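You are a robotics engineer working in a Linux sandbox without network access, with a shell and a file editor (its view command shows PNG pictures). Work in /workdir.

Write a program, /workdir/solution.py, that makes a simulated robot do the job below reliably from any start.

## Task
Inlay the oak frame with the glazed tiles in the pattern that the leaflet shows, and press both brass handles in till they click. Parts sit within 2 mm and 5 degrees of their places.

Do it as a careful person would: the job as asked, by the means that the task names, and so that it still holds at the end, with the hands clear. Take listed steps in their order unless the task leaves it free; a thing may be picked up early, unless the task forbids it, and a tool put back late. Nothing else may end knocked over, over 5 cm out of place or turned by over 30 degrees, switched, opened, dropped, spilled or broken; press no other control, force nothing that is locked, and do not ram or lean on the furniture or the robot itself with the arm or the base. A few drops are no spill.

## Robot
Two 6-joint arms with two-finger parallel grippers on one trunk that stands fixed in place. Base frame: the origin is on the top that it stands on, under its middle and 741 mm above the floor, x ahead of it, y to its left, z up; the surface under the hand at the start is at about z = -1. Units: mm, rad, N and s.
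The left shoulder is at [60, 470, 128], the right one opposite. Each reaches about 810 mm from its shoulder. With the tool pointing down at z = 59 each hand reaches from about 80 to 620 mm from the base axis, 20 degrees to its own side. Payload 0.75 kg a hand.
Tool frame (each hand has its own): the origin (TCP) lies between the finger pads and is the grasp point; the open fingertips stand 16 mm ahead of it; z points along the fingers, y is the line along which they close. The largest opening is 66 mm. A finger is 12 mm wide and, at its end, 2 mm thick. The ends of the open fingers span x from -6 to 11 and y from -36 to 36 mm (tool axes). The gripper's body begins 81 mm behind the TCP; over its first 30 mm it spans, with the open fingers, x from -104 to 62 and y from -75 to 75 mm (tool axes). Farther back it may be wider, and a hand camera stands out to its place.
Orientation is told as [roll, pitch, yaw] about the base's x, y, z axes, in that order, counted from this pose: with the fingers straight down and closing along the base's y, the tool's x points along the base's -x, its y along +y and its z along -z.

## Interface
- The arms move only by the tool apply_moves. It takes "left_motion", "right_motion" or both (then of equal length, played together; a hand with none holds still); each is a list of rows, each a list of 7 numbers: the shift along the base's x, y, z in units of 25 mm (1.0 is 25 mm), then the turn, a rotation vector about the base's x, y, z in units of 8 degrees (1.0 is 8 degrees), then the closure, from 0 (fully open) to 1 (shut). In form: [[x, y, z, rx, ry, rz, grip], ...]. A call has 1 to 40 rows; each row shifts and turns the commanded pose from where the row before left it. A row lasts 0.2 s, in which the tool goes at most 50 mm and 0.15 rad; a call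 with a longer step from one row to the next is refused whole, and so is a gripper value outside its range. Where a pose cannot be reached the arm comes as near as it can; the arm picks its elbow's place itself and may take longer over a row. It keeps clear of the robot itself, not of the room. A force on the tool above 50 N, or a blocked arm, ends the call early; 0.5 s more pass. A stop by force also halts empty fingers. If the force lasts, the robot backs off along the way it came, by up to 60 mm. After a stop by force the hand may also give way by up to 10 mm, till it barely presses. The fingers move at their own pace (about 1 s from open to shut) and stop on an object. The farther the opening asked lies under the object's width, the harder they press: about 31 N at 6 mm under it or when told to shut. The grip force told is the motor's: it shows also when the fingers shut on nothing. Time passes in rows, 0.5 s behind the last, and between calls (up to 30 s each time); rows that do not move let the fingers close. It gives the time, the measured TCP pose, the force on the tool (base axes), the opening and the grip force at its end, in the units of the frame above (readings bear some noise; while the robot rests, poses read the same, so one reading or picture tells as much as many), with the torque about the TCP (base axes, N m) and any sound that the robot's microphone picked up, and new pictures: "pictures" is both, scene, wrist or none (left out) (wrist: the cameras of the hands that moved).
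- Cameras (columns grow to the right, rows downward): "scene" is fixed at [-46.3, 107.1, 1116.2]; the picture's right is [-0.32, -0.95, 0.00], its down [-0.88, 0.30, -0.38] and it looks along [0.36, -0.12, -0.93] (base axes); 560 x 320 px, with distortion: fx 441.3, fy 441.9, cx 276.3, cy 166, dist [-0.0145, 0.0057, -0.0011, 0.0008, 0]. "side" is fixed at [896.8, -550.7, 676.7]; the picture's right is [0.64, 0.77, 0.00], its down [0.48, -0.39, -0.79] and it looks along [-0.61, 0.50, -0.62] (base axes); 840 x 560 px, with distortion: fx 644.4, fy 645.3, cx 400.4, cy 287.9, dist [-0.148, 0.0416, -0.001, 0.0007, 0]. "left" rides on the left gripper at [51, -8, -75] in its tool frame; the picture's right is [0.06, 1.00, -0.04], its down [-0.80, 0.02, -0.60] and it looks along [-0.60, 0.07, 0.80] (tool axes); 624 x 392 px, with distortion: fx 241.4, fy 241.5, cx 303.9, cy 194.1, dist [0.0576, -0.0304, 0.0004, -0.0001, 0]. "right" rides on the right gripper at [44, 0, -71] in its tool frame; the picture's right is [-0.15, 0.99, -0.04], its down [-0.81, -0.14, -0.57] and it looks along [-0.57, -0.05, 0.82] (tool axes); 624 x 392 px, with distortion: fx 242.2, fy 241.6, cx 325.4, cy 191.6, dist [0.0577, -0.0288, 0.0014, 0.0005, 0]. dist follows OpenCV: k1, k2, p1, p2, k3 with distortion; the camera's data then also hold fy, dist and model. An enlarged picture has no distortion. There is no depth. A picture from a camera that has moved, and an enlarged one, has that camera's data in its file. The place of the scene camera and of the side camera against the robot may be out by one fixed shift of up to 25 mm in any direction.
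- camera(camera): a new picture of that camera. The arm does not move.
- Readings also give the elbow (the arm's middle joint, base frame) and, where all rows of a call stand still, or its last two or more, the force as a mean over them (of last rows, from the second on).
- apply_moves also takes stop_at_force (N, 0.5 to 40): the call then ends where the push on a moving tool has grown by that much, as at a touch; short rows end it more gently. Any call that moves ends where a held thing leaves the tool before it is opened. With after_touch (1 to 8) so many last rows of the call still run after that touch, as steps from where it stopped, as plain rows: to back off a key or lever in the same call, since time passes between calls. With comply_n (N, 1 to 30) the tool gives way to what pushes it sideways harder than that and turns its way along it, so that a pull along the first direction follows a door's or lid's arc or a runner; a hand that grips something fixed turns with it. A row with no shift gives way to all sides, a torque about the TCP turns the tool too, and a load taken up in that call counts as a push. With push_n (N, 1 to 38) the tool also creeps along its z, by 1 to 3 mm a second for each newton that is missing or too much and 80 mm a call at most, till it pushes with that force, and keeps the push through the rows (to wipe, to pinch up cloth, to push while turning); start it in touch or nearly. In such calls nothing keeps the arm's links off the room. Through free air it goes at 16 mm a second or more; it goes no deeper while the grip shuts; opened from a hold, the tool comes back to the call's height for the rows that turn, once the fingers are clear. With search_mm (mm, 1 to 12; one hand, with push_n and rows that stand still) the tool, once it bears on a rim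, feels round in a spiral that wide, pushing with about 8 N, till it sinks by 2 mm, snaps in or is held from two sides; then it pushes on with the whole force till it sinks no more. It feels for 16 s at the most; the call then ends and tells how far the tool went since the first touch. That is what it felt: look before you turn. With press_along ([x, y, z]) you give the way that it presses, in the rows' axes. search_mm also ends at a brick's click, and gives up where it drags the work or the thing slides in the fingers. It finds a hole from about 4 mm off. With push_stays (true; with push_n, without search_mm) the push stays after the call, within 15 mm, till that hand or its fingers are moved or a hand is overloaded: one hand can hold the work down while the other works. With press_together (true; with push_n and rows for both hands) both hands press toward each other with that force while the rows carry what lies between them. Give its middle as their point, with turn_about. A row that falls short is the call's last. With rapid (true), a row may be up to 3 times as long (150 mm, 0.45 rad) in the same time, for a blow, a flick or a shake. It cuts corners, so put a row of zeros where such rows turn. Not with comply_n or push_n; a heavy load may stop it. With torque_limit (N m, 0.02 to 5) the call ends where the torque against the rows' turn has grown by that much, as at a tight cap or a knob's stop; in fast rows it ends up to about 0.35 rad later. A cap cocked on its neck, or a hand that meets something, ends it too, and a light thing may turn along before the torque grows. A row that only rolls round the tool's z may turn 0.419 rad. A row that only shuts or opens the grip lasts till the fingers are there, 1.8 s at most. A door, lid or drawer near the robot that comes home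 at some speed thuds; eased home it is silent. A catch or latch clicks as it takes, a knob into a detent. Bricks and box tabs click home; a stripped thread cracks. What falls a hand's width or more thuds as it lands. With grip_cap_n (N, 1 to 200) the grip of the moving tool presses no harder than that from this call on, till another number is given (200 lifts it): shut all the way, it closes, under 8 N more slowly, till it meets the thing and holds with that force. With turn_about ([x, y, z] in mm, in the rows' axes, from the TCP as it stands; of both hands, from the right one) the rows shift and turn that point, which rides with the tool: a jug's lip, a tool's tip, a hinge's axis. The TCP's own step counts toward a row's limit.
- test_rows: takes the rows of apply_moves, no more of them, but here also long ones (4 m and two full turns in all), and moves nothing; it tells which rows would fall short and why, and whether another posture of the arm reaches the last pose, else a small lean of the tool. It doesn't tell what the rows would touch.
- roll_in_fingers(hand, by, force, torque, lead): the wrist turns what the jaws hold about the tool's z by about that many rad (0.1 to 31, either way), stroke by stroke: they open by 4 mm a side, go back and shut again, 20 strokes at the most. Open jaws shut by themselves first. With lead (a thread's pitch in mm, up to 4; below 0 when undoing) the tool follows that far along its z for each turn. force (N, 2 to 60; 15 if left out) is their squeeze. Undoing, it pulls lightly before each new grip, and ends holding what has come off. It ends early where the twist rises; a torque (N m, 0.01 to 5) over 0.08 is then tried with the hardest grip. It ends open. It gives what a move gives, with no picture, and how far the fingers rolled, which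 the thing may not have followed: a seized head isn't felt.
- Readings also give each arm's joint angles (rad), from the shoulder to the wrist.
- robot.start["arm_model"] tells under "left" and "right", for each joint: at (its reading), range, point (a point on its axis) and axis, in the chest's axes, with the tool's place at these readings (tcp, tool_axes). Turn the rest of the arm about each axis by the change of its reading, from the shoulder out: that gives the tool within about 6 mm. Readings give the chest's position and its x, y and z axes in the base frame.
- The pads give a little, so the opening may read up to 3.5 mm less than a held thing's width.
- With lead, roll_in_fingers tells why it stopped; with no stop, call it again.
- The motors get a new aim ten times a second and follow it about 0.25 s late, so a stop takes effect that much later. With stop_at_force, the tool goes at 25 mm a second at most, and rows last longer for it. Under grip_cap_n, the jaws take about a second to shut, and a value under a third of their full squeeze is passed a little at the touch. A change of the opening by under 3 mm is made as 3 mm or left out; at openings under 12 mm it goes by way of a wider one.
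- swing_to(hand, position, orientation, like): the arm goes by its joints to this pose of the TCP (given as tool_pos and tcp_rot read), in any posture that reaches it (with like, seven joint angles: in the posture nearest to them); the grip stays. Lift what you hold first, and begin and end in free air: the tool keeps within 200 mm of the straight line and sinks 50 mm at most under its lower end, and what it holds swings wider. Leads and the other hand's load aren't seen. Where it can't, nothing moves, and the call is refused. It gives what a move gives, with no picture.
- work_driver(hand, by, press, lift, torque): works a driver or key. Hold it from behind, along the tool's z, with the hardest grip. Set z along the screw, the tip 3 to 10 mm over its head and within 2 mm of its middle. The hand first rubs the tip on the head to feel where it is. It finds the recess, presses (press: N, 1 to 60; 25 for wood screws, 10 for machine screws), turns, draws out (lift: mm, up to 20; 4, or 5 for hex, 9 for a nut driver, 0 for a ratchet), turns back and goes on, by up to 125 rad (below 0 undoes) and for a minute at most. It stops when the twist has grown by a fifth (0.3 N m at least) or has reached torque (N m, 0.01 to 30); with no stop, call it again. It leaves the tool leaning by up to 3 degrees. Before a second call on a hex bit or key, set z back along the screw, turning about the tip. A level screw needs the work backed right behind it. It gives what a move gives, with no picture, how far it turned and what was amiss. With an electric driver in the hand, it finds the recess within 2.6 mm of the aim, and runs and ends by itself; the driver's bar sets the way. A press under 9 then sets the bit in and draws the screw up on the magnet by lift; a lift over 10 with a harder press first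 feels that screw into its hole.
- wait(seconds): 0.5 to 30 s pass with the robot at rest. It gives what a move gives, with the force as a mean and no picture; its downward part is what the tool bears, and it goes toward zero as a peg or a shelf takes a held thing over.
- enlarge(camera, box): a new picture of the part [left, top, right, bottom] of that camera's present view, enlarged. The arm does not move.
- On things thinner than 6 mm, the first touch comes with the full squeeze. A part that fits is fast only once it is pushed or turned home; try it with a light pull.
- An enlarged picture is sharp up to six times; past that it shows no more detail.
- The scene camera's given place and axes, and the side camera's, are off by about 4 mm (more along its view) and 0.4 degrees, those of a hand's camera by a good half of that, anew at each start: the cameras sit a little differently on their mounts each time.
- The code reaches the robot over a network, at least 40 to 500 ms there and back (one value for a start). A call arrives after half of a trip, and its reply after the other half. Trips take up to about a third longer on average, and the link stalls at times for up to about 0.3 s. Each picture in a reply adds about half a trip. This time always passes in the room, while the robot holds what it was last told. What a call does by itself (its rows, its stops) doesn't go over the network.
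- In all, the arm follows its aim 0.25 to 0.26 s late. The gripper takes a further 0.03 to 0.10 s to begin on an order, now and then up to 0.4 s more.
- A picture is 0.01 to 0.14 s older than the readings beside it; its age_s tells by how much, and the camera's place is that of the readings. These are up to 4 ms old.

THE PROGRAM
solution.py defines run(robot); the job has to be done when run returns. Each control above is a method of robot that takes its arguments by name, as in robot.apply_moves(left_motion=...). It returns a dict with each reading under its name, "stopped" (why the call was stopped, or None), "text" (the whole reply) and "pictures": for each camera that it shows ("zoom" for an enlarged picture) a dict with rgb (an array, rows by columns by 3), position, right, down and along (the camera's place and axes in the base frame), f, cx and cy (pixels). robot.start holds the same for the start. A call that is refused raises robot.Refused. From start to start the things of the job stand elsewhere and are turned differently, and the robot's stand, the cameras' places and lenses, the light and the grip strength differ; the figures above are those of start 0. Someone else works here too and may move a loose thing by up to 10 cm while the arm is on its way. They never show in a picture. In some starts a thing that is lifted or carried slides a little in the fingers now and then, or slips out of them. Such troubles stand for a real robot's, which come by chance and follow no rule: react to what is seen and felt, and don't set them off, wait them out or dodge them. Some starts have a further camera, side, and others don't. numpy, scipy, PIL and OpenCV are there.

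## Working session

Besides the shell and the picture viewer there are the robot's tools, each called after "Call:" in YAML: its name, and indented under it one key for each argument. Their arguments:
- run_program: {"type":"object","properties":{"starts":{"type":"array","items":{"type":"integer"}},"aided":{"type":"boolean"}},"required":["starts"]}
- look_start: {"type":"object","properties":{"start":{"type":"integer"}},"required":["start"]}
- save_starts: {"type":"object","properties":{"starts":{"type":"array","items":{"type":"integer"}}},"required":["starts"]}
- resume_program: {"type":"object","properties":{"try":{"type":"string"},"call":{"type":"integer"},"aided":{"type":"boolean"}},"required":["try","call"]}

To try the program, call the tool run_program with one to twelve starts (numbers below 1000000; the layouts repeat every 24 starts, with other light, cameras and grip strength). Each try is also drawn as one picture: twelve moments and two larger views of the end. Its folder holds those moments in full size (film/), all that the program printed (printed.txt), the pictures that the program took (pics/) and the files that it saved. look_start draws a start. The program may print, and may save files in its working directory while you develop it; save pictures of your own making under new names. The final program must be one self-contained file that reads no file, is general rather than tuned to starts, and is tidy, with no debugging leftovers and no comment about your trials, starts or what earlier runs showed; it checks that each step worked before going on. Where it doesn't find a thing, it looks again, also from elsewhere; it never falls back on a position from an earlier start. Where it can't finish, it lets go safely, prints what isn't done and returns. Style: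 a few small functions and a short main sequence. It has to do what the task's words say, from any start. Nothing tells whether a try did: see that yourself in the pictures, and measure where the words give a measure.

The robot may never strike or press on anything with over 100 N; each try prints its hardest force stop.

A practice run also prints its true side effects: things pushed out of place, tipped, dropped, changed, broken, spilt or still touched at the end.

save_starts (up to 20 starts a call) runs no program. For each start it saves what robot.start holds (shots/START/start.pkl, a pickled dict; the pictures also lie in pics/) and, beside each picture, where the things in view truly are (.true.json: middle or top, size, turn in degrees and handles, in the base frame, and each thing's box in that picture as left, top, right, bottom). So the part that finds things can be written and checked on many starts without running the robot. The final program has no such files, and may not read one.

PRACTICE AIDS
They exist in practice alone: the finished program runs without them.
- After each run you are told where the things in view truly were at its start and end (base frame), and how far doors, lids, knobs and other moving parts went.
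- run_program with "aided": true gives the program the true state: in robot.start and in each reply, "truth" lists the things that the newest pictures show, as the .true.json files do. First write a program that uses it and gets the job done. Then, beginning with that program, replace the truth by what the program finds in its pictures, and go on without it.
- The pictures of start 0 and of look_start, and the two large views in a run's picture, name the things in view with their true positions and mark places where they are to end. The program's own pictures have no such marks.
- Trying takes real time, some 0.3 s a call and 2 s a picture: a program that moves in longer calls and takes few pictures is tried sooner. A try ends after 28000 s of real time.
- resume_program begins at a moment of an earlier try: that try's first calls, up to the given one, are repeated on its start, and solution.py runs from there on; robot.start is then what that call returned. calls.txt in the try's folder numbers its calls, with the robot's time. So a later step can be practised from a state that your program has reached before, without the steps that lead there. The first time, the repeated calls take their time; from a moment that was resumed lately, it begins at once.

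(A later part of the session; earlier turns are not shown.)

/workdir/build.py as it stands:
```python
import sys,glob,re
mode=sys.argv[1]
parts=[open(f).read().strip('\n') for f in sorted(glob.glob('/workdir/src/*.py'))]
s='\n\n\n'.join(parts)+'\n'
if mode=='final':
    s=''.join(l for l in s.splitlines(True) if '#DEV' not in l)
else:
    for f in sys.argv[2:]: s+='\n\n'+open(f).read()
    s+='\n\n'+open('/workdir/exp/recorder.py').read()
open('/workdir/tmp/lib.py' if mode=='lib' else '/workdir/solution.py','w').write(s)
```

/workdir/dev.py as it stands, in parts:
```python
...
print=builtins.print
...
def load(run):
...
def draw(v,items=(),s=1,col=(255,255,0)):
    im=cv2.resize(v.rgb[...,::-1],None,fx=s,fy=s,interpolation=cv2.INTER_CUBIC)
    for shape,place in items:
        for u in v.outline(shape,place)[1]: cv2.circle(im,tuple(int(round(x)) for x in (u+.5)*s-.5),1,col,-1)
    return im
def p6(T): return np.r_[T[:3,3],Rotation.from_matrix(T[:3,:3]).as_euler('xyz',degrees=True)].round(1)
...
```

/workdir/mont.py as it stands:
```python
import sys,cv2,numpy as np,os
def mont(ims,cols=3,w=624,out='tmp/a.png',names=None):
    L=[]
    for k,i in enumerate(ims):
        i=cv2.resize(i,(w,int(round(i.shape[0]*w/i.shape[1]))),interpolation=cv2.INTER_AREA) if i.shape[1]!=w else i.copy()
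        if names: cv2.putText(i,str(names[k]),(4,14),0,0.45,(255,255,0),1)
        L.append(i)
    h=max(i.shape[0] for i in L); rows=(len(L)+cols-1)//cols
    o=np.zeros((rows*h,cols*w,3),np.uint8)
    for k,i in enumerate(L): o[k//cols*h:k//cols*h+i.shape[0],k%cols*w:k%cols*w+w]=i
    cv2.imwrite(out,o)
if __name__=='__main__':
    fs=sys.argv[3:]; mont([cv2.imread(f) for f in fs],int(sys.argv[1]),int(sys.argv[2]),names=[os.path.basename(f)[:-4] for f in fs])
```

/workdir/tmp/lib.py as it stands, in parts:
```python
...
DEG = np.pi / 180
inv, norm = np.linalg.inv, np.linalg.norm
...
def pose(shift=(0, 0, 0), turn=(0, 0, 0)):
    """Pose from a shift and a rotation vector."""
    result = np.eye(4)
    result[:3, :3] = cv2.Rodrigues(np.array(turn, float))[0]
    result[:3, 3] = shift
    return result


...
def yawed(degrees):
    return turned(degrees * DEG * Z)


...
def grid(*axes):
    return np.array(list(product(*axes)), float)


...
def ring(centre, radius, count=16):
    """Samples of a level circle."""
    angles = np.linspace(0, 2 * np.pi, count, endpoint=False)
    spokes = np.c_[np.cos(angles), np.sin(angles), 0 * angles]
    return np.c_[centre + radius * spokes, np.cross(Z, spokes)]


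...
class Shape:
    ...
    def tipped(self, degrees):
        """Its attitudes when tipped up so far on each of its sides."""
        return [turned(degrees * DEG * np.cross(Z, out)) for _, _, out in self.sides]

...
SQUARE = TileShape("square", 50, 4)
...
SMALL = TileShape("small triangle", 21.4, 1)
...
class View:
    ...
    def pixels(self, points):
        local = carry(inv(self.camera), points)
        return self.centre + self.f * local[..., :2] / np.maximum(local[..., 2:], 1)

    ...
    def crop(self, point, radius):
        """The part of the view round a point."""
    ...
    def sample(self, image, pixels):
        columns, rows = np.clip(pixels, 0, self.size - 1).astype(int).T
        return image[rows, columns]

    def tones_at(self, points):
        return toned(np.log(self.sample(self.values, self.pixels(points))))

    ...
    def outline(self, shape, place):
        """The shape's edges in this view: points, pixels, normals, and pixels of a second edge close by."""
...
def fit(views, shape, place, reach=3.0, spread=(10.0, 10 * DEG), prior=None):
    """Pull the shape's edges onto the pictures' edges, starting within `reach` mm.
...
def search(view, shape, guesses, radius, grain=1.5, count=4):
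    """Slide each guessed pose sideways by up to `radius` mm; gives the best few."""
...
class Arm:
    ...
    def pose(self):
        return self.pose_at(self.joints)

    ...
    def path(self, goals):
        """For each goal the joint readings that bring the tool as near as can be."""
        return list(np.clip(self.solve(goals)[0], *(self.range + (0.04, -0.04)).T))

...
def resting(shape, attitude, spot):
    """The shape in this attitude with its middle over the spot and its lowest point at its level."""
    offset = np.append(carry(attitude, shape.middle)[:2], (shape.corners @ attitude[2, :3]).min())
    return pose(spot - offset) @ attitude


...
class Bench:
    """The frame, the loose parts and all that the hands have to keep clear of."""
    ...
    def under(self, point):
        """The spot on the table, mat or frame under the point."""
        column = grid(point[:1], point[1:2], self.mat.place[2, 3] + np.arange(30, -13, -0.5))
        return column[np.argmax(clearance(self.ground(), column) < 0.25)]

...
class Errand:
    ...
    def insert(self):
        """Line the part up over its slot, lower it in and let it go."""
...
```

View /workdir/tmp/a.png

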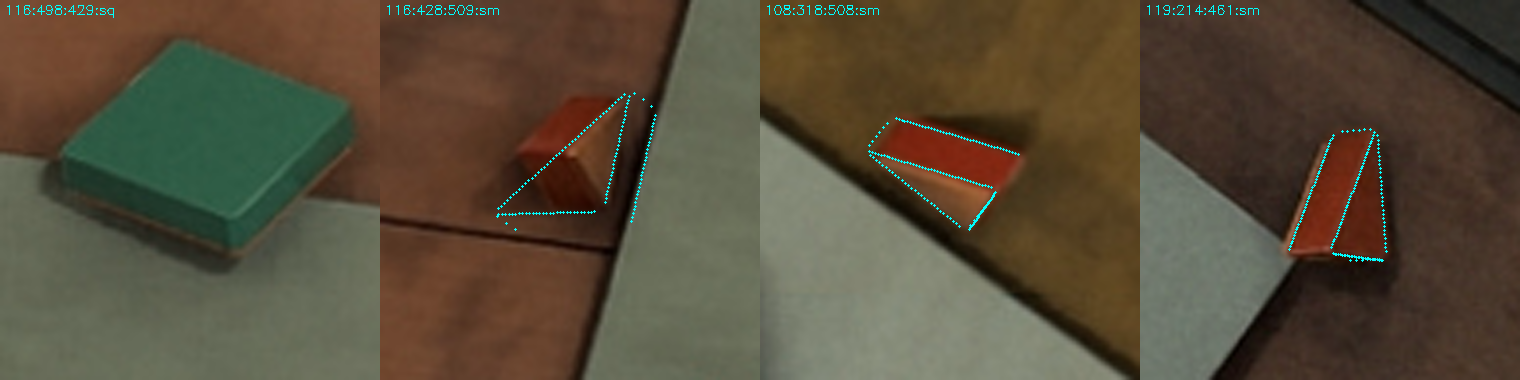

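```bash
cd /workdir && cat > exp/t_rec2.py <<'E'
import sys; sys.path.insert(0,"/workdir")
from dev import *
st,rec,K,view=load('021_start116'); v=view([k for k in K if k['tag']=='scan'][0]); b=Bench(K[0]['frame'],v); ims=[];names=[]
def P(*a): return pose(a[:3],Rotation.from_euler('xyz',a[3:],degrees=True).as_rotvec())
for sh,xy,true in ((SQUARE,(498,429),P(506.5,432.7,2.9,20,5.1,72.1)),(SMALL,(428,509),None)):
    spot=b.under(np.array([*xy,0.])); c=v.crop(spot,110); d=v.crop(spot,45)
    if true is None: true=search(c,sh,[resting(sh,yawed(y)@sh.tipped(90)[2],spot) for y in range(0,360,9)],15)[0]
    G=[resting(sh,yawed(y)@a,spot) for a in sh.attitudes[1] for y in range(0,360,9)]
    for g in [true]+search(c,sh,G,40):
        pl,f=fit([c],sh,g,4,(10,10,4,20*DEG,20*DEG,10*DEG)); print(round(f,2),p6(g),p6(pl))
        im=draw(d,[(sh,pl)],300/d.size[0]); 
        for u in d.outline(sh,g)[1]: cv2.circle(im,tuple(((u+.5)*300/d.size[0]).astype(int)),1,(255,0,255),-1)
        ims.append(im)
mont(ims,5,300)
E
python3 exp/t_rec2.py
```

```text
0.36 [506.5 432.7   2.9  20.    5.1  72.1] [507.1 432.5   2.7  20.9  -2.   75.8]
0.26 [499.  419.9  18.3  35.    0.   81. ] [499.9 419.9  17.2  31.9   2.   79.9]
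0.39 [492.3 423.8  24.3  26.3  23.9 -12.3] [492.5 419.2  23.4   3.6  18.  -22. ]
0.25 [ 498.7  424.    24.3   26.3   23.9 -102.3] [501.8 426.1  24.7  40.3  29.3 -95.1]
0.47 [493.  411.2  18.3  35.   -0.  153. ] [494.5 418.2  18.8  19.2  -8.  153.8]
0.34 [431.2 491.    2.7  90.    0.  180. ] [429.4 491.4   2.5  87.3   3.8 177.2]
0.72 [424.2 491.1   5.    0.   35.  126. ] [420.6 493.9   4.7  10.7  16.  135.8]
0.5 [432.6 505.7  -1.9  35.    0.    0. ] [430.4 503.6  -2.3  24.4  13.2   3.9]
0.66 [421.6 496.8  -3.2 -26.3  23.9  12.3] [422.9 498.3  -1.9 -22.3  15.5   5.4]
0.33 [431.2 491.    2.7  90.    0.  180. ] [429.4 491.4   2.5  87.3   3.7 177.3]
```

View /workdir/tmp/a.png

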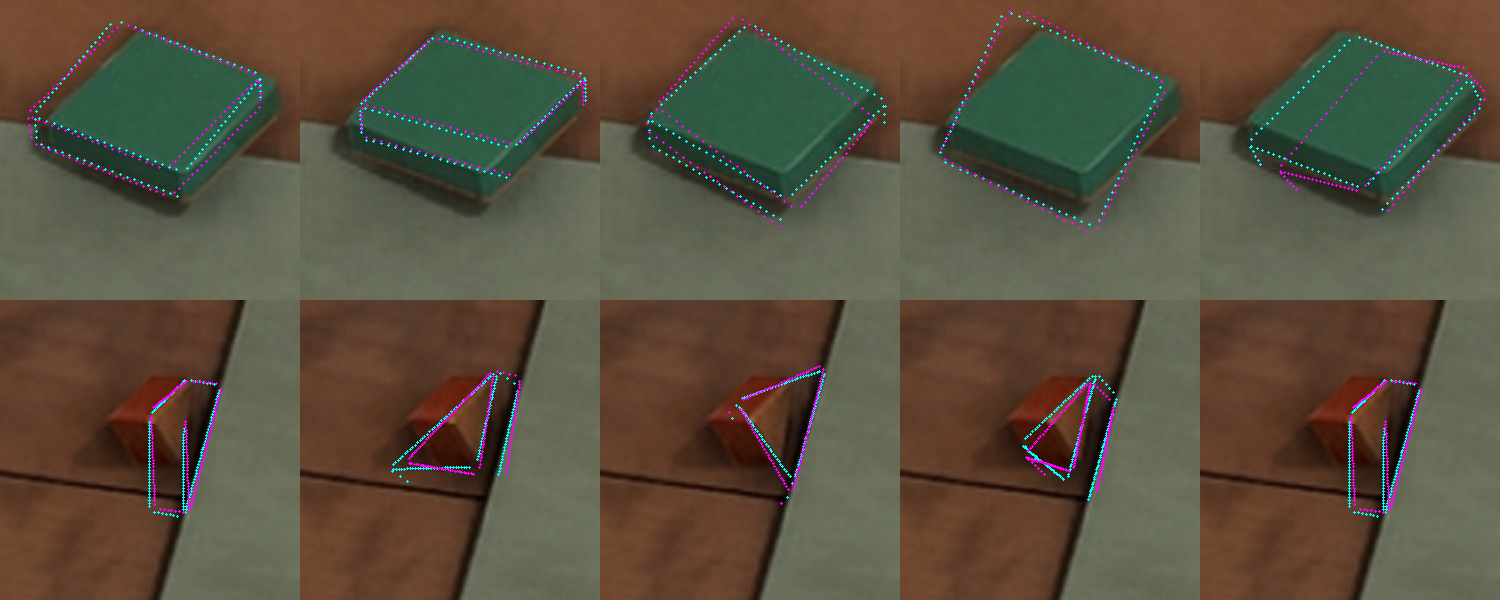

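```bash
cd /workdir && cat > exp/t_sal.py <<'E'
import sys; sys.path.insert(0,"/workdir")
from dev import *
ims=[];names=[]
for run in sys.argv[1:]:
    run,_,tag=run.partition(':')
    st,rec,K,view=load(run); v=view([k for k in K if k['tag']==('hscan' if tag else 'scan')][int(tag or 0)]); lv=K[0]['frame'][2,3]
    pts=grid(range(0,660,2),range(-660,660,2),[lv]); t=time.time()
    T=cv2.blur(v.tones_at(pts).reshape(330,660,3),(2,2))
    G=[]
    for s in ring(0*Z,22,12)[:,:2].round().astype(int):
        g=T-np.roll(T,s,(0,1)); G.append(norm(np.diff(g),axis=2)+1.3*g.mean(2))
    S=np.sort(G,axis=0)[2]
    im=v.sample(v.rgb,v.pixels(pts)).reshape(330,660,3)[...,::-1]*.35; im[...,1]+=np.clip(S*300,0,165)*(S>.1); im[...,2]+=160*(S>.2)
    ims.append(np.uint8(im[::-1,::-1])); names.append(run)
mont(ims,3,630,names=names)
E
python3 exp/t_sal.py 021_start116 021_start108 021_start119 020_start75 020_start85 020_start73 021_start101 021_start106 021_start116:2
```

```text
(no output)
```

View /workdir/tmp/a.png

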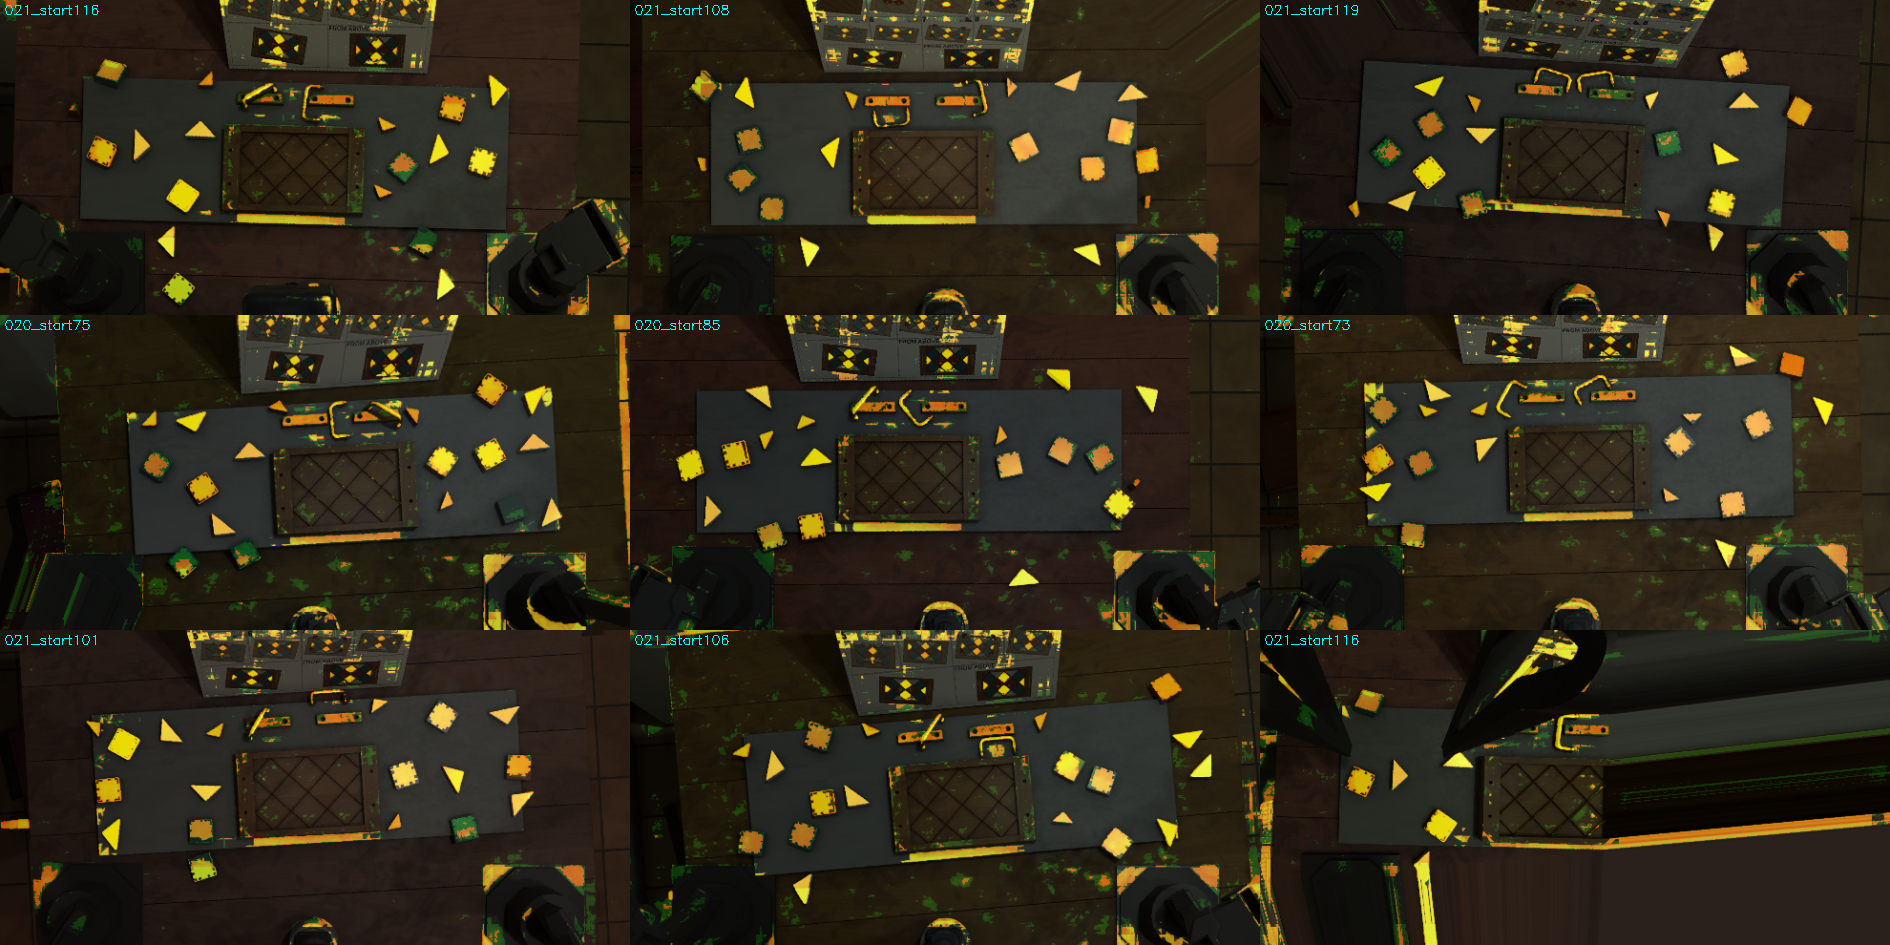

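```bash
cd /workdir && wc -l src/* && ls
```

```text
   75 src/00_head.py
  213 src/10_shapes.py
  254 src/20_vision.py
  195 src/30_arm.py
   74 src/40_calib.py
  245 src/50_bench.py
  120 src/60_plan.py
  163 src/70_job.py
  286 src/80_errand.py
 1625 total
build.py
calls.py
dev.py
ed.py
ends.py
exp
heard.py
lg.sh
lr.sh
mk.sh
mont.py
pics
runs
sc.py
sh.py
shots
solution.py
src
start0
tmp
tr.sh
```

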